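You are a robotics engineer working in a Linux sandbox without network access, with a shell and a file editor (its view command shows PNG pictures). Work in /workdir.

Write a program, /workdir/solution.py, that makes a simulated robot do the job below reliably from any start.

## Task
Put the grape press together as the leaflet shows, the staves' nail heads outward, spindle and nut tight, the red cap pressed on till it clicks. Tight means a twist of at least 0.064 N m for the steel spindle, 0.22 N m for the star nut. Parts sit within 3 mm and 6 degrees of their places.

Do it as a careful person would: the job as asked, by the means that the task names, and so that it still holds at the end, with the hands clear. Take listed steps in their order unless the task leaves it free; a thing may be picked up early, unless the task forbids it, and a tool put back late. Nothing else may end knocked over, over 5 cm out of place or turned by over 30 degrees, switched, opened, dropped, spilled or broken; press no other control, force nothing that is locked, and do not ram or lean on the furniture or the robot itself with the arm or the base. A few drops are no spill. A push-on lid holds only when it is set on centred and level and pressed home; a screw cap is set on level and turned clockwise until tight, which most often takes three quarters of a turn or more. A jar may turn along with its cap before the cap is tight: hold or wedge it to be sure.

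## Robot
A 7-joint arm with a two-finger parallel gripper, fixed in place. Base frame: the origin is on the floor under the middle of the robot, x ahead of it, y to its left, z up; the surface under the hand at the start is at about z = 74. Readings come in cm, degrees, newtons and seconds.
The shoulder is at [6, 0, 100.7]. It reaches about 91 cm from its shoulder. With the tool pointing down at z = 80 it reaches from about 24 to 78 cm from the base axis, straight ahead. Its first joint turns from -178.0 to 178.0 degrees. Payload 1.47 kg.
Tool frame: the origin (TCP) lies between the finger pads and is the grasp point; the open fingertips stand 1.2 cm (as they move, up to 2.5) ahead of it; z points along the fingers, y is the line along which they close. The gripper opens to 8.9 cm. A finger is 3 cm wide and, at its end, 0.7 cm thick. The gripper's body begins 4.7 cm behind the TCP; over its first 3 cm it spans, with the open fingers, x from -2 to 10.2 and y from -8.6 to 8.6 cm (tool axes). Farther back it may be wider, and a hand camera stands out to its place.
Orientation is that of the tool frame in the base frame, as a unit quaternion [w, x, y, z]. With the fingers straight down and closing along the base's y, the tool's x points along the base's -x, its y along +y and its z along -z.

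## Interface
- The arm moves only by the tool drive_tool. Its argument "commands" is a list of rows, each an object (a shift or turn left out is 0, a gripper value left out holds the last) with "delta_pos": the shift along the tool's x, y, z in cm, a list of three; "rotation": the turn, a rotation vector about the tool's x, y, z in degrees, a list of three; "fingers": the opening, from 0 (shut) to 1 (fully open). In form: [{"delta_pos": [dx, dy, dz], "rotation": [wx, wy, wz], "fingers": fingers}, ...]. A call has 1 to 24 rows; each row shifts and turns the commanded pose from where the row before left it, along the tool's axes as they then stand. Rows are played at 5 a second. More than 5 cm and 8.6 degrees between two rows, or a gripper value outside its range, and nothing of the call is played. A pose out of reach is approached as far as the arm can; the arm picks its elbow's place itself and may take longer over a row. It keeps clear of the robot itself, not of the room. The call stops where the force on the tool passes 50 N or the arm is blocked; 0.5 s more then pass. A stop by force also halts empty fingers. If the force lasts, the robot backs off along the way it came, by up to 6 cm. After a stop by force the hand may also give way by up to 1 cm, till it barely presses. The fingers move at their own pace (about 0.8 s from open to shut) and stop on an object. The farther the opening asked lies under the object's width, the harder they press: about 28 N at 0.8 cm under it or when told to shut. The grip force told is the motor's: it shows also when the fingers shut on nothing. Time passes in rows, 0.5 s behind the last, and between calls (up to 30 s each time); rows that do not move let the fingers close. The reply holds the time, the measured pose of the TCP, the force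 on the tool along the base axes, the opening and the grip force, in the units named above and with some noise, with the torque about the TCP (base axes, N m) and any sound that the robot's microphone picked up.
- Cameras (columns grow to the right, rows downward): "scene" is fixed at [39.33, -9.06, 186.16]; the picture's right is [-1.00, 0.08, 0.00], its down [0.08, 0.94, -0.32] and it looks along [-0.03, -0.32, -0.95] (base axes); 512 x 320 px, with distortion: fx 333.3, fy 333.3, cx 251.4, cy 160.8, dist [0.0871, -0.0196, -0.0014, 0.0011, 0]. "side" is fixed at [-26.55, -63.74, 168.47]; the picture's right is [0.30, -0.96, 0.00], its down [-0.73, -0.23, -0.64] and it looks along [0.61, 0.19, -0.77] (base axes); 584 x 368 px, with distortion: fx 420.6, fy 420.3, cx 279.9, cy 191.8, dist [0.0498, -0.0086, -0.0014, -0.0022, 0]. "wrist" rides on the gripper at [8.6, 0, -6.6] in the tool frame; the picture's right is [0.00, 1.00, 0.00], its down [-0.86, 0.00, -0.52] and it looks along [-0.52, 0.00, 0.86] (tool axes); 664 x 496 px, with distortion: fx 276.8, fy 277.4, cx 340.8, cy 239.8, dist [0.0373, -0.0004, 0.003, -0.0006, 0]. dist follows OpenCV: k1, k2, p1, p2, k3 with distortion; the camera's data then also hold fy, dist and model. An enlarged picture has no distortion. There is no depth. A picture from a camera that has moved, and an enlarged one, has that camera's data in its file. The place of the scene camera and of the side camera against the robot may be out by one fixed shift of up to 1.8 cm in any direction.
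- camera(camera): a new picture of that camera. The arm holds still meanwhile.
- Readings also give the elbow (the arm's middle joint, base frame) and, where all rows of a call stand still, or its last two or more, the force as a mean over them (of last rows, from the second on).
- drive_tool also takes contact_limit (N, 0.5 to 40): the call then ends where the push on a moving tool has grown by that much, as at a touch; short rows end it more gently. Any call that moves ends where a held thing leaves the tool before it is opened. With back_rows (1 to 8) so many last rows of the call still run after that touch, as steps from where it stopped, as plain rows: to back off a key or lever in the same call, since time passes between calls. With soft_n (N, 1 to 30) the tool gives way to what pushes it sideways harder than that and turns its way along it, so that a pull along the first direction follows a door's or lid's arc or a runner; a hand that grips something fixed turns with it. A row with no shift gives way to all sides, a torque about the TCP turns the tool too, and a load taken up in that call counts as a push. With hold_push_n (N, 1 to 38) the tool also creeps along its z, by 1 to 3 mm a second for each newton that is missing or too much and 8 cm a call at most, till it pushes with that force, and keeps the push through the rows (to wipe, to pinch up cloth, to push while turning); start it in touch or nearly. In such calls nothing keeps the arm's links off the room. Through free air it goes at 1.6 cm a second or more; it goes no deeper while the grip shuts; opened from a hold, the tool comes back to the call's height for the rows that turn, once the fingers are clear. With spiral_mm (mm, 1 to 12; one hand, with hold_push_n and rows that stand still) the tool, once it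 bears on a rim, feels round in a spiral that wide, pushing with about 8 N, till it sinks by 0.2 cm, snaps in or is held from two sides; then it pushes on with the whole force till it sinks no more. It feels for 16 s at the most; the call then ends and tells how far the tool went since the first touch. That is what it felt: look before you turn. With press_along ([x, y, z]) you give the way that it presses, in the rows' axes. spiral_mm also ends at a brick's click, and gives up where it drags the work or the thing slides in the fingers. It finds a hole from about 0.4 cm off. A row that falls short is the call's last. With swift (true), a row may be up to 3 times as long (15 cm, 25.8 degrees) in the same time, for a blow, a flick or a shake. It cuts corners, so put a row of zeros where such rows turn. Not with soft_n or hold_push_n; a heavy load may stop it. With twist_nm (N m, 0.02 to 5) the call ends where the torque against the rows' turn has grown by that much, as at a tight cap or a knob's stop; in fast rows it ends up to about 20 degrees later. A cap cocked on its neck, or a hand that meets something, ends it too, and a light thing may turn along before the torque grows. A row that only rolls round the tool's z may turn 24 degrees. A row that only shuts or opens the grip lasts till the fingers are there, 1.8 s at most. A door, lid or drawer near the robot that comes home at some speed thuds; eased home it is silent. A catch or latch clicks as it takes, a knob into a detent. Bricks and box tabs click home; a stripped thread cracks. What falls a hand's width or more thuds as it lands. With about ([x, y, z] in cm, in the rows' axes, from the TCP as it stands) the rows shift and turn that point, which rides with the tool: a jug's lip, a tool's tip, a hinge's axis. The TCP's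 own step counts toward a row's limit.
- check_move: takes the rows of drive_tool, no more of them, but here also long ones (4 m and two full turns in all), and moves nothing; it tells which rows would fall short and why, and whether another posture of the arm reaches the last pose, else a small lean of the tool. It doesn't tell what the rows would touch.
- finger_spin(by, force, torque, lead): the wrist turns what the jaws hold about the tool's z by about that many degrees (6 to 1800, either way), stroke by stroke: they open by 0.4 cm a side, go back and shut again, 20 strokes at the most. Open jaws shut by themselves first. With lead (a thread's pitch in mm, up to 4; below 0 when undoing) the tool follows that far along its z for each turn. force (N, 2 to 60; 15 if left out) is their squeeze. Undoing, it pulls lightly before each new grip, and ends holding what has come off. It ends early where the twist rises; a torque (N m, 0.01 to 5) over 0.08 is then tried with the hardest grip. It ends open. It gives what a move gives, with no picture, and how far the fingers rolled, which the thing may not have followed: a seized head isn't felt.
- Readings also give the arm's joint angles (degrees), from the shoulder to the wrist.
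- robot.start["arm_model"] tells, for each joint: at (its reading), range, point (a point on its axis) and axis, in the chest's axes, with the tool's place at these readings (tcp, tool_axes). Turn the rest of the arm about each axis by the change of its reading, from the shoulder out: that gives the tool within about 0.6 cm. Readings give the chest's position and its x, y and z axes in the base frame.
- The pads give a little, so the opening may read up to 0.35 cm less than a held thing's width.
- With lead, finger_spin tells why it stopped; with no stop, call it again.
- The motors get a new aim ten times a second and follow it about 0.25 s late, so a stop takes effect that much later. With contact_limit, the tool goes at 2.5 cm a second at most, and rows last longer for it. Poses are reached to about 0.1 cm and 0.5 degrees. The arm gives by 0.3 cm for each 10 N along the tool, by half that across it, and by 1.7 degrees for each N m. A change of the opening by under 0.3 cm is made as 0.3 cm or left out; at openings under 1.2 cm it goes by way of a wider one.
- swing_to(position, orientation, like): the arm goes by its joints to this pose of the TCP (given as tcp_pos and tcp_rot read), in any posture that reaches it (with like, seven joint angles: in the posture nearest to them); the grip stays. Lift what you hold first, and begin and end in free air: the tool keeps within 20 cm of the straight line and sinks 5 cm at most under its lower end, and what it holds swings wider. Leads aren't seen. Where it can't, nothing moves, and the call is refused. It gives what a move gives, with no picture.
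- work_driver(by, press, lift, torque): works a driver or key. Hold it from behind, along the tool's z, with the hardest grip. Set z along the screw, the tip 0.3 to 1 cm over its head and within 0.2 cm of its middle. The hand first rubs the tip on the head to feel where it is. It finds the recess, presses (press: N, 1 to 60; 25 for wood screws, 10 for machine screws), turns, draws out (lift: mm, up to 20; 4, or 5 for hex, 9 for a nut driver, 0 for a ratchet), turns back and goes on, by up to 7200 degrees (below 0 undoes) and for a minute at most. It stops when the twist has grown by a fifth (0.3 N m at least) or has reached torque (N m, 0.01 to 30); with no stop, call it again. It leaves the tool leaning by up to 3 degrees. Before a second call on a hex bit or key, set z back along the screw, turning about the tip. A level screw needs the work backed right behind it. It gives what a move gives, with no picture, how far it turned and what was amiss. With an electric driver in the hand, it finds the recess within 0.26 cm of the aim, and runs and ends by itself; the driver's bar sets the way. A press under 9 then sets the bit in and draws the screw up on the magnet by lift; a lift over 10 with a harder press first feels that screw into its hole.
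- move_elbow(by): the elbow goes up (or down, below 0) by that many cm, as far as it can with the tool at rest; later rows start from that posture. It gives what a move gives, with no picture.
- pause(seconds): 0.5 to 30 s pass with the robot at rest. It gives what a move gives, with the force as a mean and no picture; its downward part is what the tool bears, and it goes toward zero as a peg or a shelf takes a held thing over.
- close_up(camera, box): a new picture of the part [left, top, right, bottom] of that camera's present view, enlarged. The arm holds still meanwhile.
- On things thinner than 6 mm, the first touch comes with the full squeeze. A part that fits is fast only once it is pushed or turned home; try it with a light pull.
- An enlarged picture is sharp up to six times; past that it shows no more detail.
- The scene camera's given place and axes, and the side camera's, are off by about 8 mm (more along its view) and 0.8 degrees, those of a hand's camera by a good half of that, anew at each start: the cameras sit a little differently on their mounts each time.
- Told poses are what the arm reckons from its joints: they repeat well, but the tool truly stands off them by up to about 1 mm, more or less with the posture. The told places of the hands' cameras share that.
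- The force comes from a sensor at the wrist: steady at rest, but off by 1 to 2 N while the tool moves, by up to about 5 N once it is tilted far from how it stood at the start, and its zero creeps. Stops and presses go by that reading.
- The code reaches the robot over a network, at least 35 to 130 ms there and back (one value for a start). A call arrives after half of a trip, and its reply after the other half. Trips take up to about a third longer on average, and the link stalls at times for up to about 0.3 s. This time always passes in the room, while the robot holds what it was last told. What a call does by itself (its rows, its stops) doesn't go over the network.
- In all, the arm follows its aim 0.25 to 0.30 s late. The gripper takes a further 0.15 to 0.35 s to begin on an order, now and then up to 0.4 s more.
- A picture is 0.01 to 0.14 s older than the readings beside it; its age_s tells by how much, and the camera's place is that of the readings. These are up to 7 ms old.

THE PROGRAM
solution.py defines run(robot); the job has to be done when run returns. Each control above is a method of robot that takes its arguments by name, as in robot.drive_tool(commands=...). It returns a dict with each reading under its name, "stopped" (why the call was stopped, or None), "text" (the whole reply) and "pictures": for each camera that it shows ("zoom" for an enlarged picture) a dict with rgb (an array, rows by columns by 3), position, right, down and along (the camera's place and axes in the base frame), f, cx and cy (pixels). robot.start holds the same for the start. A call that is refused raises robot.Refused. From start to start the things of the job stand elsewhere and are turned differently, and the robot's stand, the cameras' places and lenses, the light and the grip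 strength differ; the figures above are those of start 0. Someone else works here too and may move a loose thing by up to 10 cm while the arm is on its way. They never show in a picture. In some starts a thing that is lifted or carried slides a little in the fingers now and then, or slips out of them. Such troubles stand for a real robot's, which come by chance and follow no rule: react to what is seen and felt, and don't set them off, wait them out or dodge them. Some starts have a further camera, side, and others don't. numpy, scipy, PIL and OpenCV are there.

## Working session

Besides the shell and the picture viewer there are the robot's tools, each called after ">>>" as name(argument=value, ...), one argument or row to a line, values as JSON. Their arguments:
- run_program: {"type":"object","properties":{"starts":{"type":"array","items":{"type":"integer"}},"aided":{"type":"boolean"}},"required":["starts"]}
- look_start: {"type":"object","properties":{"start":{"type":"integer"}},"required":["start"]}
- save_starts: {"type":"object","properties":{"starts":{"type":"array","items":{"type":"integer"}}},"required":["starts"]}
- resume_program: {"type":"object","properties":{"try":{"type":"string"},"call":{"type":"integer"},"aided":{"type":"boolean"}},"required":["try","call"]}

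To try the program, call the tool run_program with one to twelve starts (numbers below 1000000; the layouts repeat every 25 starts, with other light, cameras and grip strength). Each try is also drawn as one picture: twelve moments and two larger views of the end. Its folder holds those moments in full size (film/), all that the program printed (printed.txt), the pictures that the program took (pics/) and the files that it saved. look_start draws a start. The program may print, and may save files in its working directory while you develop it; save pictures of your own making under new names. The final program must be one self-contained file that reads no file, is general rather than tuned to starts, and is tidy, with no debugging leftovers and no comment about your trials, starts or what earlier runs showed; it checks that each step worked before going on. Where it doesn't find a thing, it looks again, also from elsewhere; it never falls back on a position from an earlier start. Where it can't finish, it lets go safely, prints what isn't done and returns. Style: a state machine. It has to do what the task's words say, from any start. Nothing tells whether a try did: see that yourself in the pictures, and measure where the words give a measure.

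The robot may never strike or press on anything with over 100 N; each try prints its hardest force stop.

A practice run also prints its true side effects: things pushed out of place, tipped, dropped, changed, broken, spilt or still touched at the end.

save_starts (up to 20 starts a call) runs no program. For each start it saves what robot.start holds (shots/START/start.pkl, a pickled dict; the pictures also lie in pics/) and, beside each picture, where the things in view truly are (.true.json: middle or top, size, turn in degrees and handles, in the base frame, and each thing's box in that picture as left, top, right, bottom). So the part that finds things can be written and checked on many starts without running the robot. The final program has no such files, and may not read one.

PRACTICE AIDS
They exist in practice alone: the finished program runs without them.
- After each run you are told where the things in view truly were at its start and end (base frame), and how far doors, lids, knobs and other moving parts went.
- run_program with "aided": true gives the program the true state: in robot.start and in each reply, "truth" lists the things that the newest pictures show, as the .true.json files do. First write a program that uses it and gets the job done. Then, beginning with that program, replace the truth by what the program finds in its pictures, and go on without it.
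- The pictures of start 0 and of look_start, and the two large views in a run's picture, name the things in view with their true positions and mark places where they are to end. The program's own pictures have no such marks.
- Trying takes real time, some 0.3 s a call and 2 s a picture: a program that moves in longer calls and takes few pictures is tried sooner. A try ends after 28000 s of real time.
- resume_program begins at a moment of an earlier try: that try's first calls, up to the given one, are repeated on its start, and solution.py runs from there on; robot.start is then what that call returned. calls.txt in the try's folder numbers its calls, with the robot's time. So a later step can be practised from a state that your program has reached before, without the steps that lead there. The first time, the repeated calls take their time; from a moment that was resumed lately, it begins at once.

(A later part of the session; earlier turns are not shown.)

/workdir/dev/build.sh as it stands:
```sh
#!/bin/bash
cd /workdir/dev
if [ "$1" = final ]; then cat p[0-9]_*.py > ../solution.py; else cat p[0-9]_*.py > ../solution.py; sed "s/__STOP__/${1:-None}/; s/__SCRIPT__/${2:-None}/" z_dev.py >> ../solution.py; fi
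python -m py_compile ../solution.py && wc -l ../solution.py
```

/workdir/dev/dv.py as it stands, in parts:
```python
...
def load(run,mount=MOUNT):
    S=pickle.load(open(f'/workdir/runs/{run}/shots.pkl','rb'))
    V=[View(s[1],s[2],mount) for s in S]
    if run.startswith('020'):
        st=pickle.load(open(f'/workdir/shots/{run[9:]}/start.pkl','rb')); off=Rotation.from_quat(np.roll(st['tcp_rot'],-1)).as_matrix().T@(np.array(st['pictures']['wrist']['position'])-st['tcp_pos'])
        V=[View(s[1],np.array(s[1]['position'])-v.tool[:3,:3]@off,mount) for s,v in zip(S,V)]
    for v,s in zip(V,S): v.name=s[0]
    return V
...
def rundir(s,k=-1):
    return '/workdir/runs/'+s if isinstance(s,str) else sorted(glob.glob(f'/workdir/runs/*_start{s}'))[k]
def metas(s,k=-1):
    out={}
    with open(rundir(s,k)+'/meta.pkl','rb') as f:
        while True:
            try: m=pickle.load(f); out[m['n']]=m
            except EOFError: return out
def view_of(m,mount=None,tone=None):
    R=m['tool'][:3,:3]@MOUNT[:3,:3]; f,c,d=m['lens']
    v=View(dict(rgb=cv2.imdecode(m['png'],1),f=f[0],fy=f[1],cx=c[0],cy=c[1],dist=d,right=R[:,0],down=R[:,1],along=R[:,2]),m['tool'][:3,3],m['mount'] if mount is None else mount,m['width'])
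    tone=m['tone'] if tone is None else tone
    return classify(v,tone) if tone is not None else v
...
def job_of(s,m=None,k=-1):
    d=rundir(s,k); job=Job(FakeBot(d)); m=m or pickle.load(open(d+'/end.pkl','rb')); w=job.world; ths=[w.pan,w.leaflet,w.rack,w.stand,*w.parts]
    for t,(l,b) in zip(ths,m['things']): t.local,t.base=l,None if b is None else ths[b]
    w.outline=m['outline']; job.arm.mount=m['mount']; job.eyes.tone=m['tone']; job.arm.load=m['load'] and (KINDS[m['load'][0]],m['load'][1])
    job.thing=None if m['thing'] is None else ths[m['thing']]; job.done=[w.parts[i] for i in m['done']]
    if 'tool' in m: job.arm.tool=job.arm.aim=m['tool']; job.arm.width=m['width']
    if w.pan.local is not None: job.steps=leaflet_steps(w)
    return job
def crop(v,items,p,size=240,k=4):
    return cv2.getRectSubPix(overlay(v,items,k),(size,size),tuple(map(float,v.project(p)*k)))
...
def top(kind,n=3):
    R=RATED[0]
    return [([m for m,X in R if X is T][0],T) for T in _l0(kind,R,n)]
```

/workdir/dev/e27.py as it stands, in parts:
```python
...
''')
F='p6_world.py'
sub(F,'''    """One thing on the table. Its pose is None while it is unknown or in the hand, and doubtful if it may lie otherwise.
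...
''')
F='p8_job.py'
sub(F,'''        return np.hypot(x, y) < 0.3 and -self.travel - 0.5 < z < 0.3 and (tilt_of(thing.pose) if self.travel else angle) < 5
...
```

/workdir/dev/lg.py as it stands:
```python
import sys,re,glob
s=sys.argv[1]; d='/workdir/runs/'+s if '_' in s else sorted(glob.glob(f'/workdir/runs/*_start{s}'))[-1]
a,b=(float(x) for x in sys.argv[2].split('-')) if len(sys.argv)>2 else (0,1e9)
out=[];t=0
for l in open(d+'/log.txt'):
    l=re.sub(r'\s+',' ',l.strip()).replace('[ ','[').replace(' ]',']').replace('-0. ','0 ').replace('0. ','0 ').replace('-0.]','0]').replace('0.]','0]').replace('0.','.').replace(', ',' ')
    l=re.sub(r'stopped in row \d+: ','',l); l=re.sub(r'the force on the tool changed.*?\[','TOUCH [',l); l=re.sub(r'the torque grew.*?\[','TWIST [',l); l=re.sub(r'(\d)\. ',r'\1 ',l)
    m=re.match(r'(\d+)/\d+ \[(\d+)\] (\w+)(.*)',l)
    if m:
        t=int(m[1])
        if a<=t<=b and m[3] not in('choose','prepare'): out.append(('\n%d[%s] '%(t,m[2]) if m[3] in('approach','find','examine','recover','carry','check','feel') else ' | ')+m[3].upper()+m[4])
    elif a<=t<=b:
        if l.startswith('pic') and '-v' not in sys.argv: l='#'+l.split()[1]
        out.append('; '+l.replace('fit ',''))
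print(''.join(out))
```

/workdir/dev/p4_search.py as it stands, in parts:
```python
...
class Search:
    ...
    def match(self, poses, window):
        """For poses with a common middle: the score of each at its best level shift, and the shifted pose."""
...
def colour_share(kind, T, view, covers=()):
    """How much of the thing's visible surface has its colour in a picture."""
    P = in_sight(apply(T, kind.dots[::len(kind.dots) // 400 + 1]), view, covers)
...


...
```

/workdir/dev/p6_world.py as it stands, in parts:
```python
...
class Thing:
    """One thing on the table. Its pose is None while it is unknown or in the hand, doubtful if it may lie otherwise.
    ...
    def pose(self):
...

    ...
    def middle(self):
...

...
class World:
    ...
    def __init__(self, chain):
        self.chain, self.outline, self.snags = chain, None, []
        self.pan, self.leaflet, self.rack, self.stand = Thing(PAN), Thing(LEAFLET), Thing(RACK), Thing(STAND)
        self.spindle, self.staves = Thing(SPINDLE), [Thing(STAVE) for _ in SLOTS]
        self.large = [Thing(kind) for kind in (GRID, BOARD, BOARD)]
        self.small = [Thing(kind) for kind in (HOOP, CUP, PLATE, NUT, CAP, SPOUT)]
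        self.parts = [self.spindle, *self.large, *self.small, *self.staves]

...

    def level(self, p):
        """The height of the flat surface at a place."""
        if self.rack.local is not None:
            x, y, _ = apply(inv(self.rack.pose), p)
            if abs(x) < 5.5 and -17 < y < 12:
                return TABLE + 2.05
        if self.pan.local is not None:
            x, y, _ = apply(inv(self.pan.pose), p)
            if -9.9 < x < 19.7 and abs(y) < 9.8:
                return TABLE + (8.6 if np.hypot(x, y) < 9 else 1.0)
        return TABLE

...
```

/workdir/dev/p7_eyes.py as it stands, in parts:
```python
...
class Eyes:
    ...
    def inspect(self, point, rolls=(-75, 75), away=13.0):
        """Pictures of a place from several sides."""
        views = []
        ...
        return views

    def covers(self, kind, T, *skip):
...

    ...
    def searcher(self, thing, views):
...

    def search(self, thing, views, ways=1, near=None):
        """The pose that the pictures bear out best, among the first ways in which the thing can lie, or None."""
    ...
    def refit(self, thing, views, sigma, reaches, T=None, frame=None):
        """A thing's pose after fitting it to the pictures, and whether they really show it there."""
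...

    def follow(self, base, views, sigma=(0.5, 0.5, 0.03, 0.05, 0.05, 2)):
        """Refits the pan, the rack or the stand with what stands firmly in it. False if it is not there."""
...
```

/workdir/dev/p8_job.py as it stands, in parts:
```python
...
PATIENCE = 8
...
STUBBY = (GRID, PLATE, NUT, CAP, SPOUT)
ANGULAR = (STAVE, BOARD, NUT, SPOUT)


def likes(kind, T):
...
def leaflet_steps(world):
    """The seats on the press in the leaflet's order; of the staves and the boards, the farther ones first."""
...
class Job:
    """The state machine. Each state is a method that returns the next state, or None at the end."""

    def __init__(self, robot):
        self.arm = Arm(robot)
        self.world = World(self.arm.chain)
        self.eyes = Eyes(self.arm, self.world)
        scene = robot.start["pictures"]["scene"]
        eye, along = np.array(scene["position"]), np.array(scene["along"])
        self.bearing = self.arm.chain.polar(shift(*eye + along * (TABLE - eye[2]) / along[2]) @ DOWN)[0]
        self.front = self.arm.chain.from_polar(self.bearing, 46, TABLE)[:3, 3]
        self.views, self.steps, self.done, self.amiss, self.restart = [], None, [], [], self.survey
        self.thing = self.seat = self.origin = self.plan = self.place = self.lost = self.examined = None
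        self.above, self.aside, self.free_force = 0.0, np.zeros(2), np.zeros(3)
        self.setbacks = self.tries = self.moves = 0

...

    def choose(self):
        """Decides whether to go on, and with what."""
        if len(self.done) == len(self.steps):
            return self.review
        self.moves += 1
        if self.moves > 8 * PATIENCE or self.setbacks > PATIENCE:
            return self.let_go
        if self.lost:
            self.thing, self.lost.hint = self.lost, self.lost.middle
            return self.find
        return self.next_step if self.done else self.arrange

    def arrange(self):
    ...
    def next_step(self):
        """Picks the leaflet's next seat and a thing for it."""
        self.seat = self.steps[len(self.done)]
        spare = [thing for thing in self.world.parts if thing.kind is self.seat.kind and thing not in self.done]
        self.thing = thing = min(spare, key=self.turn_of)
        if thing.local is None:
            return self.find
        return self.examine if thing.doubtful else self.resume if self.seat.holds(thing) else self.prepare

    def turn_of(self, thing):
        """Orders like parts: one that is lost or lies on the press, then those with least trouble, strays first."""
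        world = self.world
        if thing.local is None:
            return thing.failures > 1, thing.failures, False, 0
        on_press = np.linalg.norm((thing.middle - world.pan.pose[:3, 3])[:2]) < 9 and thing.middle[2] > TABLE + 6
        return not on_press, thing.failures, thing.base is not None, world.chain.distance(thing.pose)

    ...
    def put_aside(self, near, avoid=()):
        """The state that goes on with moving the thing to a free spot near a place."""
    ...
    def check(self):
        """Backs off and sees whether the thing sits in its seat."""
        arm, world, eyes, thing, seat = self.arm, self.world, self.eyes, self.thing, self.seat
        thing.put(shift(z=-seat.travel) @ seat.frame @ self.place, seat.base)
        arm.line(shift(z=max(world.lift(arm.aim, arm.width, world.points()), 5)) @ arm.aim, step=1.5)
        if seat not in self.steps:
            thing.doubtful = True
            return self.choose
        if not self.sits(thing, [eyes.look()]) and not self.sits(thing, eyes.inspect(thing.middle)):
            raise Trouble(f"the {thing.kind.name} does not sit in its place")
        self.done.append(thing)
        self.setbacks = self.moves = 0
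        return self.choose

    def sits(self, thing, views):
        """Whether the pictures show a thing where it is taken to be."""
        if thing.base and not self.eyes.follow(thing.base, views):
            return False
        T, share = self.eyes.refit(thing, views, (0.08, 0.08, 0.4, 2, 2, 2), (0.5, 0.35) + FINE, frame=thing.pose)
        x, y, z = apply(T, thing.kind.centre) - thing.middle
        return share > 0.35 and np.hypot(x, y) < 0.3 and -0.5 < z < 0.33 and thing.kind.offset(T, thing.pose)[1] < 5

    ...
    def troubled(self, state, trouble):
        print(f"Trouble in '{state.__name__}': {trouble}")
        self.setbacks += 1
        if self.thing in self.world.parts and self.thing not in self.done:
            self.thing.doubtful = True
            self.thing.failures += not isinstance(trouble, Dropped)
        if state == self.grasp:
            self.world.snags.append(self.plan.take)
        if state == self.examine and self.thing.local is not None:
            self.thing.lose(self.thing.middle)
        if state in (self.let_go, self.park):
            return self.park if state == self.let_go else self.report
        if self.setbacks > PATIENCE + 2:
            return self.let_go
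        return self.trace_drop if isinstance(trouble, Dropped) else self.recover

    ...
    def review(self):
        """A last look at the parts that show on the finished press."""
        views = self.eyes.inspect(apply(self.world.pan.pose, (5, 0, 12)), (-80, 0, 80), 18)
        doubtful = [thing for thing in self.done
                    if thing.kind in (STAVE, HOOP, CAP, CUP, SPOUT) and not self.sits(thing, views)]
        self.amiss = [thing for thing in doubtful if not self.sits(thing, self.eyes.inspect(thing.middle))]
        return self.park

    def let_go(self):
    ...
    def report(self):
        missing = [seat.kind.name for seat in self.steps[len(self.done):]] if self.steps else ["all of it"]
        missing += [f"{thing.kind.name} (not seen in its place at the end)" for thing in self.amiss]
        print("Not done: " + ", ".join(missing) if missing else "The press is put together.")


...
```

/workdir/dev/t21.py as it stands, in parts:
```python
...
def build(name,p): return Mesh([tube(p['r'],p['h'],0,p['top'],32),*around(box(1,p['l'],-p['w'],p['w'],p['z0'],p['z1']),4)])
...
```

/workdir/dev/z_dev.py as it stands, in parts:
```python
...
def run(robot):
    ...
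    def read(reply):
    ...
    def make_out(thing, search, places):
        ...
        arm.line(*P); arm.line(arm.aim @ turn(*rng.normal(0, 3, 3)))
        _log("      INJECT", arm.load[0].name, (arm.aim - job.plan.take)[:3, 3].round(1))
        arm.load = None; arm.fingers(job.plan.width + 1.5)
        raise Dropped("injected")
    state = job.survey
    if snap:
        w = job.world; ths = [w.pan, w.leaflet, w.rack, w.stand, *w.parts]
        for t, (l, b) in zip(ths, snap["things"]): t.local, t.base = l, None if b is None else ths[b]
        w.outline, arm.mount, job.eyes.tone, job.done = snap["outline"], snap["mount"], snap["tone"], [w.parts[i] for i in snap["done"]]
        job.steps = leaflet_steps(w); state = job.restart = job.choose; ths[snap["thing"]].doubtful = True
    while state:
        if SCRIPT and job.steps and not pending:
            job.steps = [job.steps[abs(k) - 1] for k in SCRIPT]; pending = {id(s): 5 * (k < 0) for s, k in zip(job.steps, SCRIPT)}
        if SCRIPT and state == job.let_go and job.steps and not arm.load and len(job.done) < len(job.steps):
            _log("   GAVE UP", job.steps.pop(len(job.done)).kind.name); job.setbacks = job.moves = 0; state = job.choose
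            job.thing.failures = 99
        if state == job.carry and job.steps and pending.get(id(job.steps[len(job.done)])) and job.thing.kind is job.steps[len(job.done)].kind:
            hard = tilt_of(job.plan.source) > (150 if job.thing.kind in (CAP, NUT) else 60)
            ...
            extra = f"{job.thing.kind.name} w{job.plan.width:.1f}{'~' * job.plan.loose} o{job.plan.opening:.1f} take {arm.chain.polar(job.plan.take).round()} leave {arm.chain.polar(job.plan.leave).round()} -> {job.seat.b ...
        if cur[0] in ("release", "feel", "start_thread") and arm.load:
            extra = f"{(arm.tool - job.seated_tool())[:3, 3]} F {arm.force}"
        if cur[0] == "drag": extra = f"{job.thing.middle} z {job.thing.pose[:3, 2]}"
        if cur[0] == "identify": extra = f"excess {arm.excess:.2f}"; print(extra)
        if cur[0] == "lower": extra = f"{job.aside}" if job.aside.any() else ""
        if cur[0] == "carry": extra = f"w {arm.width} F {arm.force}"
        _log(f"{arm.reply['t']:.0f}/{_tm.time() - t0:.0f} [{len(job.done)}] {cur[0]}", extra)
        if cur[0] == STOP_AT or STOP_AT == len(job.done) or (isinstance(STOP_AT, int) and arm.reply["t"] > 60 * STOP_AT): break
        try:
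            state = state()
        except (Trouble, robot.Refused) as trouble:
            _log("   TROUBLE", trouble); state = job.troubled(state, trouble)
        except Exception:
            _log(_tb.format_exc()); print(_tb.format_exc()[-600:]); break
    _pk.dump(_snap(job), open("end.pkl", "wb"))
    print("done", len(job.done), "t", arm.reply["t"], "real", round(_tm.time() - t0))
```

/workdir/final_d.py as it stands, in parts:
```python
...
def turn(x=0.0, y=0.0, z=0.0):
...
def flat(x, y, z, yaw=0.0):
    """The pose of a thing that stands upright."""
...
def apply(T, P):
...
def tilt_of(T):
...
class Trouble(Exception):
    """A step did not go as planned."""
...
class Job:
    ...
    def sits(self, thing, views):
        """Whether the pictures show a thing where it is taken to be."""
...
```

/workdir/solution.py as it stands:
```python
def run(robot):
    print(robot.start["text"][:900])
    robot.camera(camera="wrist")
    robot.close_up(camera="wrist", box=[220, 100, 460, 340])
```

```bash
cd /workdir/dev && cat > t81.py <<'E'
from dv import *
import random
from multiprocessing import Pool
def one(d):
    out=[]
    try: ms=metas(d)
    except Exception: return out
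    for n,m in ms.items():
        if m['state']!='check' or m['thing'] is None: continue
        job=job_of(d,m); w=job.world; th=job.thing
        if th.kind is not STAVE or th.base is not w.pan: continue
        v=view_of(m); job.eyes.follow(w.pan,[v]); true=th.local.copy()
        filled=[t.local for t in job.done if t.kind is STAVE]
        for k in range(10):
            L=turn(z=18+36*k)@flat(5.78,0,7.0,90)
            if any(np.linalg.norm((L-F)[:3,3])<1 for F in filled): continue
            pos=np.linalg.norm((L-true)[:3,3])<1
            if not pos and np.linalg.norm((L-true)[:3,3])>8: continue
            t=th if pos else next(s for s in w.staves if s not in job.done and s is not th) if len(job.done)<11 else None
            if t is None: continue
            keep=t.base,t.local; t.base,t.local=w.pan,L
            T,share=job.eyes.refit(t,[v],(0.08, 0.08, 0.4, 2, 2, 2), (0.5, 0.35) + FINE, frame=t.pose)
            cov=job.eyes.covers(STAVE,T,t)
            out.append((pos,share,colour_share(STAVE,T,v,cov),d,n,k))
            t.base,t.local=keep
    return out
ds=[os.path.basename(os.path.dirname(f)) for f in sorted(glob.glob('/workdir/runs/0[345][0-9]_*/meta.pkl'))]
ds=[d for d in ds if d[:3] in('033','040','045','051')]
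with Pool(2) as p: R=[x for o in p.map(one,ds) for x in o]
pickle.dump(R,open('/workdir/tmp/sits.pkl','wb'))
for pos in (True,False):
    a=np.array([r[1:3] for r in R if r[0]==pos]); print(pos,len(a)); print(np.percentile(a,[0,1,5,25,50,75,95,99,100],axis=0).T)
print(sorted([r for r in R if not r[0]],key=lambda r:-r[1])[:8])
E
time python t81.py; cd /workdir; grep -B12 -A3 "fit stave r0.50 s0.57" runs/0[345]*/log.txt | cut -c1-170 | head -40
```

```text
True 280
[[0.7   0.724 0.78  0.843 0.882 0.92  0.966 0.99  1.   ]
 [0.167 0.22  0.313 0.382 0.44  0.498 0.588 0.694 0.745]]
False 560
[[0.    0.    0.    0.    0.    0.    0.    0.    0.   ]
 [0.    0.    0.    0.    0.    0.001 0.052 0.082 0.117]]
[(np.False_, 0.0, 0.0, '033_start175', 17, 0), (np.False_, 0.0, 0.05262984335422516, '033_start175', 17, 1), (np.False_, 0.0, 0.02401144802570343, '033_start175', 17, 3), (np.False_, 0.0, 0.0016025641234591603, '033_start175', 17, 4), (np.False_, 0.0, 0.0, '033_start175', 20, 1), (np.False_, 0.0, 0.0002750675193965435, '033_start175', 20, 4), (np.False_, 0.0, 0.0, '033_start175', 20, 5), (np.False_, 0.0, 0.0, '033_start175', 23, 0)]
runs/030_start102/log.txt-947/1608 [8] approach stave w0.8 o2.4 take [ 29.  65.  85.   0.   0. 109.] leave [ 2. 60. 91. -0.  0. 25.] -> pan
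runs/030_start102/log.txt-      pic 74 err [0. 0. 0.] q [ 44  40 -23  72  15  71 102]
runs/030_start102/log.txt-      fit rack+ r0.25 s0.95 [-0.16  0.02 -0.03] [ 0. -0. -0.]
runs/030_start102/log.txt-      fit stave r0.25 s0.91 [ 0.05  0.01 -0.  ] [-0.  -0.2 -0.2]
runs/030_start102/log.txt-953/1615 [8] grasp 
runs/030_start102/log.txt-961/1621 [8] inject 
runs/030_start102/log.txt-      INJECT stave [ 0.5 -1.4  5.4]
runs/030_start102/log.txt-   TROUBLE injected
runs/030_start102/log.txt-965/1625 [8] trace_drop 
runs/030_start102/log.txt-      pic 75 err [0. 0. 0.] q [ 43  39 -18  72  12  72  70]
runs/030_start102/log.txt-      pic 76 err [0. 0. 0.] q [ 22  37   9  73  -6  70 -73]
runs/030_start102/log.txt-      fit rack+ r0.25 s0.79 [ 0.08 -0.06  0.01] [0.  0.  0.1]
runs/030_start102/log.txt:      fit stave r0.50 s0.57 [-0.01 -0.08  0.  ] [ 1.  -0.1 -0.4]
runs/030_start102/log.txt-      colour 0.20
runs/030_start102/log.txt-      colour 0.35
runs/030_start102/log.txt-976/1634 [8] choose 
real	1m13.019s
user	2m19.582s
sys	0m2.307s
```

```bash
cd /workdir && python dev/lg.py 343 630-700 | cut -c1-700; python - <<'E'
import glob,re
for f in sorted(glob.glob('/workdir/runs/0[2345]*/log.txt')):
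    L=open(f).read().split('\n')
    for i,l in enumerate(L):
        if 'left the tool' in l:
            ap=[x for x in L[:i] if ' approach ' in x][-1]
            st=[x for x in L[:i] if re.match(r'\d+/\d+ \[',x)][-1].split()[2]
            pos=re.search(r'\[\s*([-\d.]+)\s+([-\d.]+)\s+([-\d.]+)\s*\] F',l)
            nxt=''
            for x in L[i:i+400]:
                if ' out ' in x: nxt=re.search(r'\[.*?\]',x)[0]; break
                if ' approach ' in x: nxt='(in place)'; break
            k=re.search(r'approach (.*?) w.*take (\[.*?\])',ap)
            print(f[14:26],st,k[1],re.sub(r'[.\s]+',' ',k[2]),'row',re.search(r'row (\d+)',l)[1] if 'row' in l else '',pos and [round(float(x)) for x in pos.groups()],'->',nxt)
E
```

```text
 | GRASP
639[14] CARRY w 1.41 F [-.3 0 -.6]; stop the held thing left the tool; the commanded pose is now the measured one [65.13 -53.19 94.47] F [-.4 .1 .2] M [-.02 -.03 .02] w .4; TROUBLE it slipped out of the fingers | TRACE_DROP; #52; #53; pressing board r.50 s.08 [.01 .01 -.02] [-.2 .2 0]; colour .00; colour .00 | NEXT_STEP
650[14] FIND; #54; #55; pressing board r.70 s.93 [-.08 -.01 .02] [0 0 -4.1]; pressing board r.70 s.51 [-.08 .04 0] [0 0 -3.7]; pressing board r.70 s.38 [-.13 .16 0] [0 0 -1.8]; pressing board r.70 s.26 [-.02 -.12 0] [0 0 1.]; pressing board r.70 s.35 [.12 .24 0] [0 0 -1.4] | NEXT_STEP
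659[14] EXAMINE; #56; #57; #58; out pressing board 1.29 [66.6 -49.3 76.5] [0 0 -1.] .84 [66.6 -49.3 76.5] [0 0 -1.] | NEXT_STEP
672[14] APPROACH pressing board w1.4 o3.0 take [-39 78 83 20 0 1.] leave [-9 38 83 20 3 -9.] -> table0; #59; pressing board r.25 s.91 [-.02 -.01 0] [-.1 -.1 .2] | GRASP
694[14] CARRY w 1.41 F [-.1 -.1 -.6]; #60; pressing board r.25 s.82 [.03 .02 0] [-.1 -.3 -.1] | LOWER; stop TOUCH [43.39 -6.02 82.87] F [-.3 .1 .9] M [-.03 .04 -.02] w 1.41Traceback (most recent call last):
  File "<stdin>", line 11, in <module>
TypeError: 'NoneType' object is not subscriptable
```

```bash
cd /workdir && python - <<'E'
import glob,re
for f in sorted(glob.glob('/workdir/runs/0[2345]*/log.txt')):
    L=open(f).read().split('\n')
    for i,l in enumerate(L):
        if 'left the tool' in l:
            aps=[x for x in L[:i] if ' approach ' in x]
            if not aps: continue
            st=[x for x in L[:i] if re.match(r'\d+/\d+ \[',x)][-1].split()[2]
            pos=re.search(r'\[\s*([-\d.]+)\s+([-\d.]+)\s+([-\d.]+)\s*\] F',l)
            nxt=''
            for x in L[i:i+400]:
                if ' out ' in x and '[' in x: nxt=re.search(r'\[.*?\]',x)[0]; break
                if ' approach ' in x: nxt='(in place)'; break
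            k=re.search(r'approach (.*?) w.*take (\[.*?\])',aps[-1])
            if not k: continue
            print(f[14:26],st,k[1][:8],re.sub(r'[.\s]+',' ',k[2]),'row',re.search(r'row (\d+)',l)[1] if 'row' in l else '',pos and [round(float(x)) for x in pos.groups()],'->',nxt)
E
grep -n "approach" runs/051_start343/log.txt | sed -n 15,16p
```

```text
023_start0/l carry stave [-21 59 85 -4 -9 114 ] row 6 [61, -25, 93] -> (in place)
023_start10/ lower spindle [58 62 94 -0 0 9 ] row 1 [39, 53, 98] -> (in place)
023_start10/ recover spindle [58 62 95 -0 -0 10 ] row 3 [39, 53, 100] -> (in place)
023_start10/ recover spindle [58 62 95 -0 -0 10 ] row 3 [39, 53, 99] -> 
023_start11/ carry drain gr [17 71 79 36 -4 7 ] row 1 [74, 20, 81] -> (in place)
023_start7/l recover star nut [-34 44 77 -0 0 -3 ] row 3 [61, -2, 97] -> (in place)
023_start9/l recover spindle [11 52 88 0 -0 1 ] row 3 [36, 51, 101] -> (in place)
024_start7/l carry spout [ 21 32 78 -9 -8 140 ] row 6 [39, 10, 86] -> [38.5 11.2 75.6]
025_start36/ carry thrust p [22 46 76 -0 0 -8 ] row 4 [51, 23, 89] -> [49.1 19.  74.5]
026_start50/ carry stave [-19 54 85 0 0 -64 ] row 6 [58, -20, 96] -> [ 57.1 -18.3  80.3]
029_start75/ carry spindle [ -62 58 77 20 -22 -133 ] row 4 [34, -50, 82] -> [ 32.1 -54.6  75.2]
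029_start75/ inject stave [-21 58 85 4 9 -66 ] row 5 [61, -23, 95] -> [ 62.6 -18.9  77.4]
029_start77/ grasp stave [ 50 64 77 0 0 -10 ] row 3 [48, 49, 79] -> [46.  45.9 74.5]
029_start77/ carry stave [ 50 64 77 0 -0 -10 ] row 1 [48, 49, 79] -> [46.  45.8 74.5]
029_start83/ carry drain gr [-26 75 79 36 -2 4 ] row 8 [74, -13, 95] -> [ 75.4 -20.   74.9]
029_start83/ carry stave [ 42 44 79 9 -49 -101 ] row 16 [49, 23, 87] -> [42.1 24.7 76.6]
029_start83/ inject stave [ 29 58 85 -0 -0 -59 ] row 2 [59, 27, 94] -> [52.4 33.1 75.6]
029_start84/ carry drain gr [ 29 66 79 19 -31 59 ] row 7 [55, 40, 93] -> [58.5 37.1 74.9]
030_start101 grasp hoop [ 43 48 77 0 -0 -89 ] row 3 [41, 33, 79] -> [35.7 39.4 74.7]
030_start101 slide pan [43 65 84 -0 0 56 ] row 16 [48, 40, 85] -> (in place)
030_start101 carry stave [ 73 62 80 -11 -13 41 ] row 5 [26, 56, 88] -> [33.6 55.5 75.7]
030_start101 carry stave [59 51 77 0 0 -2 ] row 6 [31, 43, 80] -> [32.1 44.1 75.2]
030_start105 carry stave [30 48 84 0 -0 1 ] row 10 [43, 46, 101] -> [45.3 41.4 79.5]
030_start105 carry stave [30 63 84 0 0 1 ] row 10 [46, 43, 102] -> [93.3  5.2 76.5]
031_start128 carry stave [ 62 72 85 6 8 -56 ] row 5 [42, 58, 97] -> [36.2 61.4 76.6]
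031_start128 carry star nut [ 9 39 77 19 23 129 ] row 24 [43, 17, 88] -> [46.2 27.7 75.4]
031_start128 carry cup [ 4 58 78 -26 -7 -15 ] row 6 [59, 14, 89] -> [61.   8.4 76.1]
031_start129 lower stave [ 38 60 85 0 0 118 ] row 12 [62, 8, 96] -> [73.  -1.  74.5]
031_start131 inject pressing [-36 67 83 0 0 -30 ] row 1 [61, -39, 85] -> [ 60.5 -38.6  76.5]
031_start131 inject spout [ 48 50 77 -30 -14 -25 ] row 1 [45, 29, 87] -> [44.2 27.1 77.4]
032_start150 carry pressing [-62 71 77 3 1 -20 ] row 1 [39, -63, 79] -> [ 37.1 -61.1  76.3]
032_start155 inject pressing [ 22 59 83 0 0 -27 ] row 6 [58, 31, 95] -> (in place)
032_start155 carry pressing [ 7 66 83 0 -0 49 ] row 4 [70, 14, 91] -> [72.1  9.9 76.5]
032_start158 carry spout [24 72 78 1 2 51 ] row 4 [72, 25, 86] -> [79.7 27.2 75.2]
032_start161 inject pressing [ 10 62 83 0 0 -25 ] row 7 [64, 22, 98] -> [65.9 13.9 77.1]
033_start176 carry stave [69 61 85 0 0 97 ] row 5 [31, 56, 93] -> [23.8 55.9 76.7]
033_start176 grasp pressing [86 65 83 -0 0 27 ] row 3 [10, 65, 85] -> [ 9.9 64.  76.5]
033_start178 carry cup [-2 51 79 0 -0 8 ] row 5 [58, 3, 87] -> [57.1 -1.8 76.1]
033_start179 carry spindle [-36 46 88 0 -0 -6 ] row 9 [58, 11, 96] -> [58.3 26.3 75.5]
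033_start179 carry spindle [-36 46 88 0 -0 -6 ] row 24 [57, -1, 98] -> [56.1 -5.2 78.2]
033_start179 grasp pressing [-33 59 83 0 0 -1 ] row 3 [55, -32, 85] -> [ 55.7 -32.4  76.5]
033_start183 carry drain gr [-23 71 79 36 2 -3 ] row 8 [71, -10, 96] -> [ 73.1 -15.9  75.7]
033_start183 carry hoop [ 22 45 77 -0 -0 -76 ] row 5 [50, 17, 90] -> [49.1  8.5 74.6]
033_start184 carry stave [ 81 61 85 0 0 128 ] row 6 [20, 60, 93] -> [17.2 60.4 80.4]
033_start184 carry star nut [ 7 44 77 -0 -0 34 ] row 8 [50, 11, 85] -> [49.3  8.7 75.1]
033_start186 carry spindle [ 1 53 88 -0 -0 -9 ] row 12 [60, 11, 97] -> [61.  17.2 75.8]
033_start186 carry drain gr [17 71 79 36 -4 7 ] row 1 [74, 20, 81] -> [75.5 20.5 74.9]
038_start222 carry drain gr [-22 70 79 36 -5 8 ] row 9 [69, -11, 101] -> [ 69.9 -15.5  75.7]
038_start239 carry hoop [ 41 45 77 0 -0 -94 ] row 6 [36, 36, 89] -> [33.3 38.8 74.6]
038_start247 carry hoop [ 21 43 77 0 -0 -78 ] row 4 [47, 14, 81] -> [47.5  7.  74.7]
040_start203 carry stave [ 68 71 85 6 8 -50 ] row 6 [37, 57, 98] -> [34.6 63.5 80.4]
040_start203 carry pressing [ 42 40 83 0 -0 -48 ] row 7 [41, 35, 98] -> [39.2 30.7 76.5]
040_start205 grasp thrust p [31 47 76 -0 -0 10 ] row 3 [46, 24, 78] -> [46.1 24.1 74.5]
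040_start205 trace_drop thrust p [31 47 76 -0 -0 10 ] row 1 [46, 24, 79] -> [46.1 24.1 74.5]
040_start205 carry cup [20 49 79 -0 -0 10 ] row 6 [54, 25, 89] -> [52.7 20.8 76.1]
040_start207 carry drain gr [-40 69 79 35 6 -10 ] row 1 [59, -44, 81] -> [ 60.1 -44.4  74.9]
040_start207 carry stave [ 27 55 85 -0 -0 -67 ] row 6 [57, 16, 97] -> [59.4 21.9 80. ]
045_start281 carry thrust p [-23 42 76 0 -0 7 ] row 10 [59, -1, 99] -> [55.8 -5.7 76.1]
045_start282 inject star nut [-31 45 77 -0 0 -17 ] row 5 [48, -21, 85] -> [ 46.4 -23.   75.1]
045_start284 carry pressing [ 29 59 77 25 10 -23 ] row 7 [57, 30, 81] -> [58.7 29.7 76.3]
045_start285 carry thrust p [26 39 76 -0 0 -4 ] row 6 [43, 24, 87] -> [41.6 18.5 74.5]
051_start343 carry pressing [-44 86 82 50 -7 8 ] row 6 [65, -53, 94] -> [ 66.6 -49.3  76.5]
510:623/610 [14] approach pressing board w1.4 o3.0 take [-44.  86.  82.  50.  -7.   8.] leave [-37.  64.  82.   7. -50.  83.] -> table0
543:672/661 [14] approach pressing board w1.4 o3.0 take [-39.  78.  83.  20.  -0.   1.] leave [-9. 38. 83. 20.  3. -9.] -> table0
```

```bash
cd /workdir/dev && python - <<'E'
import re
def sub(f,a,b):
    s=open(f).read(); assert s.count(a)==1,(f,a,s.count(a)); open(f,'w').write(s.replace(a,b))
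J='p8_job.py'; W='p6_world.py'
sub(W,'''        self.large = [Thing(kind) for kind in (GRID, BOARD, BOARD)]
        self.small = [Thing(kind) for kind in (HOOP, CUP, PLATE, NUT, CAP, SPOUT)]
''','''        self.hoop, self.large = Thing(HOOP), [Thing(kind) for kind in (GRID, BOARD, BOARD)]
        self.small = [self.hoop, *(Thing(kind) for kind in (CUP, PLATE, NUT, CAP, SPOUT))]
''')
sub(W,'''    def level(self, p):
''','''    def on_press(self, thing):
        return (thing.local is not None and thing.middle[2] > TABLE + 6
                and np.linalg.norm((thing.middle - self.pan.pose[:3, 3])[:2]) < 9)

    def level(self, p):
''')
sub(J,'''ANGULAR = (STAVE, BOARD, NUT, SPOUT)
''','''ANGULAR = (STAVE, BOARD, NUT, SPOUT)
SHOWING = (HOOP, STAVE, CAP, CUP, SPOUT)  # the hoop first: when it slips, the staves lean with it
''')
sub(J,'''    """The state machine. Each state is a method that returns the next state, or None at the end."""
''','''    """The state machine. Each state is a method that returns the next state, or None at the end.

    `done` maps the things that have been seen in their places to their seats.
    """
''')
sub(J,'''        self.views, self.steps, self.done, self.amiss, self.restart = [], None, [], [], self.survey
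''','''        self.views, self.steps, self.done, self.review_due, self.restart = [], None, {}, False, self.survey
''')
sub(J,'''    def choose(self):
        """Decides whether to go on, and with what."""
        if len(self.done) == len(self.steps):
            return self.review
        self.moves += 1
        if self.moves > 8 * PATIENCE or self.setbacks > PATIENCE:
            return self.let_go
        if self.lost:
            self.thing, self.lost.hint = self.lost, self.lost.middle
            return self.find
        return self.next_step if self.done else self.arrange
''','''    def open_seats(self):
        return [seat for seat in self.steps if seat not in self.done.values()]

    def choose(self):
        """Decides whether to go on, and with what."""
        self.moves += 1
        hopeless = any(thing.failures > 2 * PATIENCE for thing in self.world.parts)
        if self.moves > 8 * PATIENCE or self.setbacks > PATIENCE or hopeless:
            return self.let_go
        if self.lost:
            self.thing, self.lost.hint = self.lost, self.lost.middle
            return self.find
        if self.review_due:
            return self.review
        return self.arrange if not self.done else self.next_step if self.open_seats() else self.park
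''')
sub(J,'''        """Picks the leaflet's next seat and a thing for it."""
        self.seat = self.steps[len(self.done)]
        spare = [thing for thing in self.world.parts if thing.kind is self.seat.kind and thing not in self.done]
''','''        """Picks the leaflet's next seat and a thing for it. For a stave to be set right, the hoop comes off again."""
        world, self.seat = self.world, self.open_seats()[0]
        if self.seat.kind is STAVE and world.on_press(world.hoop):
            self.done.pop(world.hoop, None)
            self.thing = world.hoop
            return self.put_aside(self.front)
        spare = [thing for thing in world.parts if thing.kind is self.seat.kind and thing not in self.done]
''')
sub(J,'''        on_press = np.linalg.norm((thing.middle - world.pan.pose[:3, 3])[:2]) < 9 and thing.middle[2] > TABLE + 6
        return not on_press, thing.failures,''','''        return not world.on_press(thing), thing.failures,''')
sub(J,'''        self.done.append(thing)
        self.setbacks = self.moves = 0
''','''        self.done[thing] = seat
        self.review_due = all(later.kind is HOOP for later in self.open_seats()[:1])
        self.setbacks = self.moves = 0
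''')
sub(J,"return share > 0.35 and np.hypot","return share > 0.55 and np.hypot")
sub(J,'''        if state == self.grasp:
''','''        if state in (self.withdraw, self.check) and self.seat.base is self.world.pan:
            self.review_due = True
        if state == self.grasp:
''')
sub(J,'''        """A last look at the parts that show on the finished press."""
        views = self.eyes.inspect(apply(self.world.pan.pose, (5, 0, 12)), (-80, 0, 80), 18)
        doubtful = [thing for thing in self.done
                    if thing.kind in (STAVE, HOOP, CAP, CUP, SPOUT) and not self.sits(thing, views)]
        self.amiss = [thing for thing in doubtful if not self.sits(thing, self.eyes.inspect(thing.middle))]
        return self.park
''','''        """Looks the press over: before the hoop, where a part does not go in, and at the end.

        A part that no longer sits in its place counts as not done.
        """
        self.thing, showing = None, [thing for kind in SHOWING for thing in self.done if thing.kind is kind]
        views = showing and self.eyes.inspect(apply(self.world.pan.pose, (5, 0, 12)), (-80, 0, 80), 18)
        self.thing = next((thing for thing in showing if not self.sits(thing, views)
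                           and not self.sits(thing, self.eyes.inspect(thing.middle))), None)
        self.review_due = False
        if self.thing:
            del self.done[self.thing]
            raise Trouble(f"the {self.thing.kind.name} no longer sits in its place")
        return self.choose
''')
sub(J,'''        missing = [seat.kind.name for seat in self.steps[len(self.done):]] if self.steps else ["all of it"]
        missing += [f"{thing.kind.name} (not seen in its place at the end)" for thing in self.amiss]
''','''        missing = [seat.kind.name for seat in self.open_seats()] if self.steps else ["all of it"]
        missing += ["the last look at the press"] * (self.review_due and not missing)
''')
Z='z_dev.py'
sub(Z,'''w.outline, arm.mount, job.eyes.tone, job.done = snap["outline"], snap["mount"], snap["tone"], [w.parts[i] for i in snap["done"]]
        job.steps = leaflet_steps(w); state = job.restart = job.choose; ths[snap["thing"]].doubtful = True''',
'''w.outline, arm.mount, job.eyes.tone = snap["outline"], snap["mount"], snap["tone"]
        job.steps = leaflet_steps(w); job.done = dict(zip([w.parts[i] for i in snap["done"]], job.steps))
        state = job.restart = job.choose; ths[snap["thing"]].doubtful = True
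        exec(snap.get("code", ""), globals(), locals())''')
sub('dv.py',"job.done=[w.parts[i] for i in m['done']]\n","job.done=dict.fromkeys(w.parts[i] for i in m['done'])\n")
sub('dv.py',"    if w.pan.local is not None: job.steps=leaflet_steps(w)\n","    if w.pan.local is not None: job.steps=leaflet_steps(w); job.done=dict(zip(job.done,job.steps))\n")
E
cat > res.py <<'E'
"""res.py RUN STATE NDONE STOP CODE: build a dev solution that resumes with the world of a logged picture"""
from dv import *
import base64,subprocess
run,state,nd,stop=sys.argv[1:5]; code=sys.argv[5] if len(sys.argv)>5 else ''
m=[m for m in metas(run).values() if m['state']==state and len(m['done'])==int(nd)][0]
snap={k:m[k] for k in('things','outline','mount','tone','thing','done')}; snap['start']=pickle.load(open(rundir(run)+'/start.pkl','rb')); snap['code']=code
subprocess.run(['./build.sh',stop,'"resume"'])
open('/workdir/solution.py','a').write('\nSNAP = %r\n'%base64.b64encode(pickle.dumps(snap)))
E
sed -i 's/ or (isinstance(STOP_AT, int) and arm.reply\["t"\] > 60 \* STOP_AT)/ or arm.reply["t"] > 2400/' z_dev.py
python res.py 051_start341 approach 13 15 ""
```

```text
2585 ../solution.py
```

>>> resume_program(
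  try="050_start341",
  call=425,
)

```text
start 341: the program ran to its end; ended at 1726 s after 323 calls; force stops 0; side effects: none; picture: runs/053_start341/film.png
truly, at the start (base frame, cm): press pan middle [66.0, -0.5, 78.3], turned -89.0 degrees; oak stave middle [44.7, 27.8, 79.2], turned -87.0 degrees; oak stave middle [49.7, 28.1, 79.2], turned -87.0 degrees; oak stave middle [54.7, 28.4, 79.2], turned -87.0 degrees; oak stave middle [59.7, 28.7, 79.2], turned -87.0 degrees; oak stave middle [64.6, 29.0, 79.2], turned -87.0 degrees; oak stave middle [45.0, 22.8, 79.2], turned -87.0 degrees; oak stave middle [50.0, 23.1, 79.2], turned -87.0 degrees; oak stave middle [55.0, 23.4, 79.2], turned -87.0 degrees; oak stave middle [60.0, 23.7, 79.2], turned -87.0 degrees; oak stave middle [64.9, 24.0, 79.2], turned -87.0 degrees; drain grid middle [67.3, -23.0, 75.7], turned -174.0 degrees; iron hoop middle [43.3, 6.2, 74.7], turned -86.0 degrees; pressing board middle [54.9, -30.0, 78.0], turned -73.0 degrees; pressing board middle [65.8, -39.5, 78.0], turned 8.0 degrees; thrust plate middle [48.6, -9.4, 74.5], turned -108.0 degrees
truly, at the end (base frame, cm): press pan middle [66.0, -0.5, 78.3], turned -89.0 degrees; oak stave middle [67.5, 9.6, 85.4], turned 163.0 degrees; oak stave middle [64.1, 9.7, 85.4], turned -161.0 degrees; oak stave middle [61.5, 7.5, 85.4], turned -125.0 degrees; oak stave middle [60.5, 4.3, 85.4], turned -89.0 degrees; oak stave middle [71.4, 4.4, 85.4], turned 91.0 degrees; oak stave middle [70.5, 1.1, 85.4], turned 55.0 degrees; oak stave middle [67.8, -0.8, 85.4], turned 19.0 degrees; oak stave middle [64.3, -0.8, 85.4], turned -17.0 degrees; oak stave middle [61.6, 1.1, 85.4], turned -53.0 degrees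; drain grid middle [66.0, 4.4, 82.7], turned -142.0 degrees; iron hoop middle [66.3, 4.6, 86.9], turned -86.0 degrees; pressing board middle [55.1, -29.9, 78.0], turned -74.0 degrees; pressing board middle [65.8, -39.5, 78.0], turned 8.0 degrees; thrust plate middle [48.6, -9.4, 74.5], turned -108.0 degrees; must cup middle [45.0, -25.7, 76.2], turned -43.0 degrees
Trouble in 'withdraw': the pressing board does not go in
Trouble in 'review': the hoop no longer sits in its place
Trouble in 'find': the hoop is not to be seen
Trouble in 'find': the hoop is not to be seen
Trouble in 'find': the hoop is not to be seen
Trouble in 'find': the hoop is not to be seen
Trouble in 'find': the hoop is not to be seen
Trouble in 'find': the hoop is not to be seen
Trouble in 'find': the hoop is not to be seen
Not done: hoop, pressing board, pressing board, thrust plate, star nut, cap, cup, spout
done 12 t 1726.0 real 1144
```

```bash
cd /workdir/dev && python lg.py 053_start341 900-1100 | cut -c1-900 | head -20; cat > t82.py <<'E'
from dv import *
import time
ms=metas('053_start341')
ns=[n for n,m in ms.items() if m['state']=='examine' and len(m['done'])==12][:3]
m=ms[ns[-1]]; job=job_of('053_start341',m); w=job.world; th=job.thing; print(ns,th.kind.name,th.middle)
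vs=[view_of(ms[n]) for n in ns]
t=time.time(); T=job.eyes.make_out(th,job.eyes.searcher(th,vs),[th.middle]); print(T,time.time()-t)
for mer,U in top(HOOP): print(mer,(inv(w.pan.pose)@U)[:3,3],tilt_of(U))
U=top(HOOP)[0][1]
cv2.imwrite('/workdir/tmp/m.png',np.hstack([crop(v,[(HOOP.mesh,U)],th.middle,640,2) for v in vs])[...,::-1])
E
python t82.py
```

```text
901[13] CARRY w 4.0 F [.5 1.2 -.9]; #12; pressing board r.25 s.72 [0 0 -.02] [0 .5 .1]; pressing board r.25 s.72 [0 0 -.02] [0 .4 .1]; pressing board r.25 s.50 [.06 0 -.12] [0 .5 .1]; pressing board r.25 s.44 [.05 .03 .01] [-.3 .6 .1]; pressing board r.25 s.33 [-.03 -.01 .02] [.1 -1 -.1]; pressing board r.25 s.41 [-.18 .01 .09] [-.1 -1.4 .1]; pressing board r.25 s.67 [-.03 .01 -.09] [-.1 -.7 -.1]; pressing board r.25 s.71 [.22 .01 -.17] [-.1 2 0]; pressing board r.25 s.59 [-.03 .02 .02] [-.2 .4 0]; pressing board r.25 s.34 [.1 -.01 -.18] [.1 1.1 .1]; pressing board r.25 s.44 [-.08 .02 .03] [-.1 -.7 0]; pressing board r.25 s.49 [-.08 .01 -.15] [-.1 -.3 0]; pressing board r.25 s.44 [.15 .01 -.18] [-.1 1.2 -.1]; pressing board r.25 s.41 [-.08 .02 0] [-.2 -.2 0]; pressing board r.25 s.36 [.21 0 -.01] [0 1.5 0]; pressing board r.25 s.25 [.04 0 .01] [0 .5 0]; pressing board r.25 s.46 [.05 0 .0
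909[13] FEEL [-.21 .23 7.21] F [.2 .9 .7] | WITHDRAW; TROUBLE the pressing board does not go in
912[13] RECOVER
914[13] CARRY w 4.0 F [.9 1.1 -.5]; #13; pressing board r.25 s.81 [.03 0 0] [.1 -.4 -.1] | LOWER; stop TOUCH [53.92 -3.28 82.8] F [.6 1.0 .5] M [-.18 .04 .02] w 4.0 | RELEASE [.01 0 -.03] F [.6 1 .5]
925[13] CHECK | REVIEW; #14; #15; #16; pan+ r.25 s.68 [0 .02 0] [0 0 0]; hoop r.50 s.39 [.04 0 -.03] [-1.5 -.9 -1.8]; colour .09; colour .27; colour .19; #17; #18; pan+ r.25 s.63 [-.02 -.01 0] [0 0 -.1]; hoop r.50 s.37 [-.01 0 -.06] [-.1 .4 -1.4]; colour .18; colour .29; TROUBLE the hoop no longer sits in its place
946[12] RECOVER | NEXT_STEP
947[12] EXAMINE; #19; #20; #21; pan+ r.25 s.63 [.01 0 0] [0 0 .1]; spout r.70 s.50 [.06 .02 0] [0 0 .8]; colour .00; colour .00; out hoop .86 [61 4.1 104.6] [.18 .07 -.98] .82 [6.3 4.2 102.9] [.34 -.14 .93] | NEXT_STEP
961[12] APPROACH hoop w1.0 o2.6 take [0 62 108 11 -1 28.] leave [12 61 91 0 0 -79.] -> pan; #22; hoop r.25 s.21 [.04 -.03 0] [.1 .3 .4]; colour .07 | NEXT_STEP
996[12] FIND; #23; #24; hoop r.70 s.36 [-.56 .13 0] [0 0 .4]; hoop r.70 s.49 [-.5 .2 0] [0 0 -1.9]; hoop r.70 s.33 [.1 .03 0] [0 0 0]; out hoop .70 [66.1 4.4 83.3] [0 0 -1.] .67 [65.2 4.2 92.9] [-.82 .55 -.16]; #25; #26; #27; #28; #29; hoop r.70 s.33 [-.37 -.11 0] [0 0 -.3]; hoop r.70 s.35 [-.11 .14 0] [0 0 2.8]; hoop r.70 s.37 [-.04 .07 0] [0 0 1.2]; out hoop .76 [66.3 4.7 86.8] [-.18 .06 -.98] .70 [65.8 4.8 83.3] [0 0 -1.]; #30; #31; hoop r.70 s.32 [-.07 .08 0] [0 0 .5]; hoop r.70 s.29 [-.05 .1 0] [0 0 1.8]; out hoop .56 [67.6 -14.9 9.8] [.77 .4 .5] .48 [71 -1.3 75.7] [0 0 -1.]; TROUBLE the hoop is not to be seen
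1087[12] RECOVER | NEXT_STEP
1100[12] FIND; #32; #33; hoop r.70 s.39 [-.01 -.03 0] [0 0 .2]; hoop r.70 s.43 [.22 -.04 0] [0 0 -.6]; out hoop .69 [67.5 5.3 83.3] [0 0 -1.] .66 [67 5.7 89.8] [.76 -.62 -.19]; #34; #35; #36; #37; #38; hoop r.70 s.31 [-.1 -.07 0] [0 0 1.4]; hoop r.70 s.32 [-.02 -.24 0] [0 0 -.3]; hoop r.70 s.36 [-.13 .13 0] [0 0 3.2]; out hoop .56 [62.7 6.1 91.5] [.61 .78 -.14] .56 [63.4 5.5 91.5] [-.85 -.51 -.11]; #39; #40; hoop r.70 s.27 [-.21 .01 0] [0 0 -.2]; hoop r.70 s.44 [.18 -.4 0] [0 0 -1.1]; out hoop .63 [68.4 -11.5 88.] [.96 -.25 -.08] .62 [68.2 -12.5 85.6] [-.82 -.28 .5]; TROUBLE the hoop is not to be seen
[19, 20, 21] hoop [65.903  4.38  88.89 ]
None 31.76993489265442
0.7781763935911243 [-0.76  -7.003 28.958] 8.515114452226658
0.7442045754327398 [-0.838 -6.864 27.71 ] 20.107467905319428
0.7309488483210365 [0.126 0.029 9.981] 179.9931156866887
```

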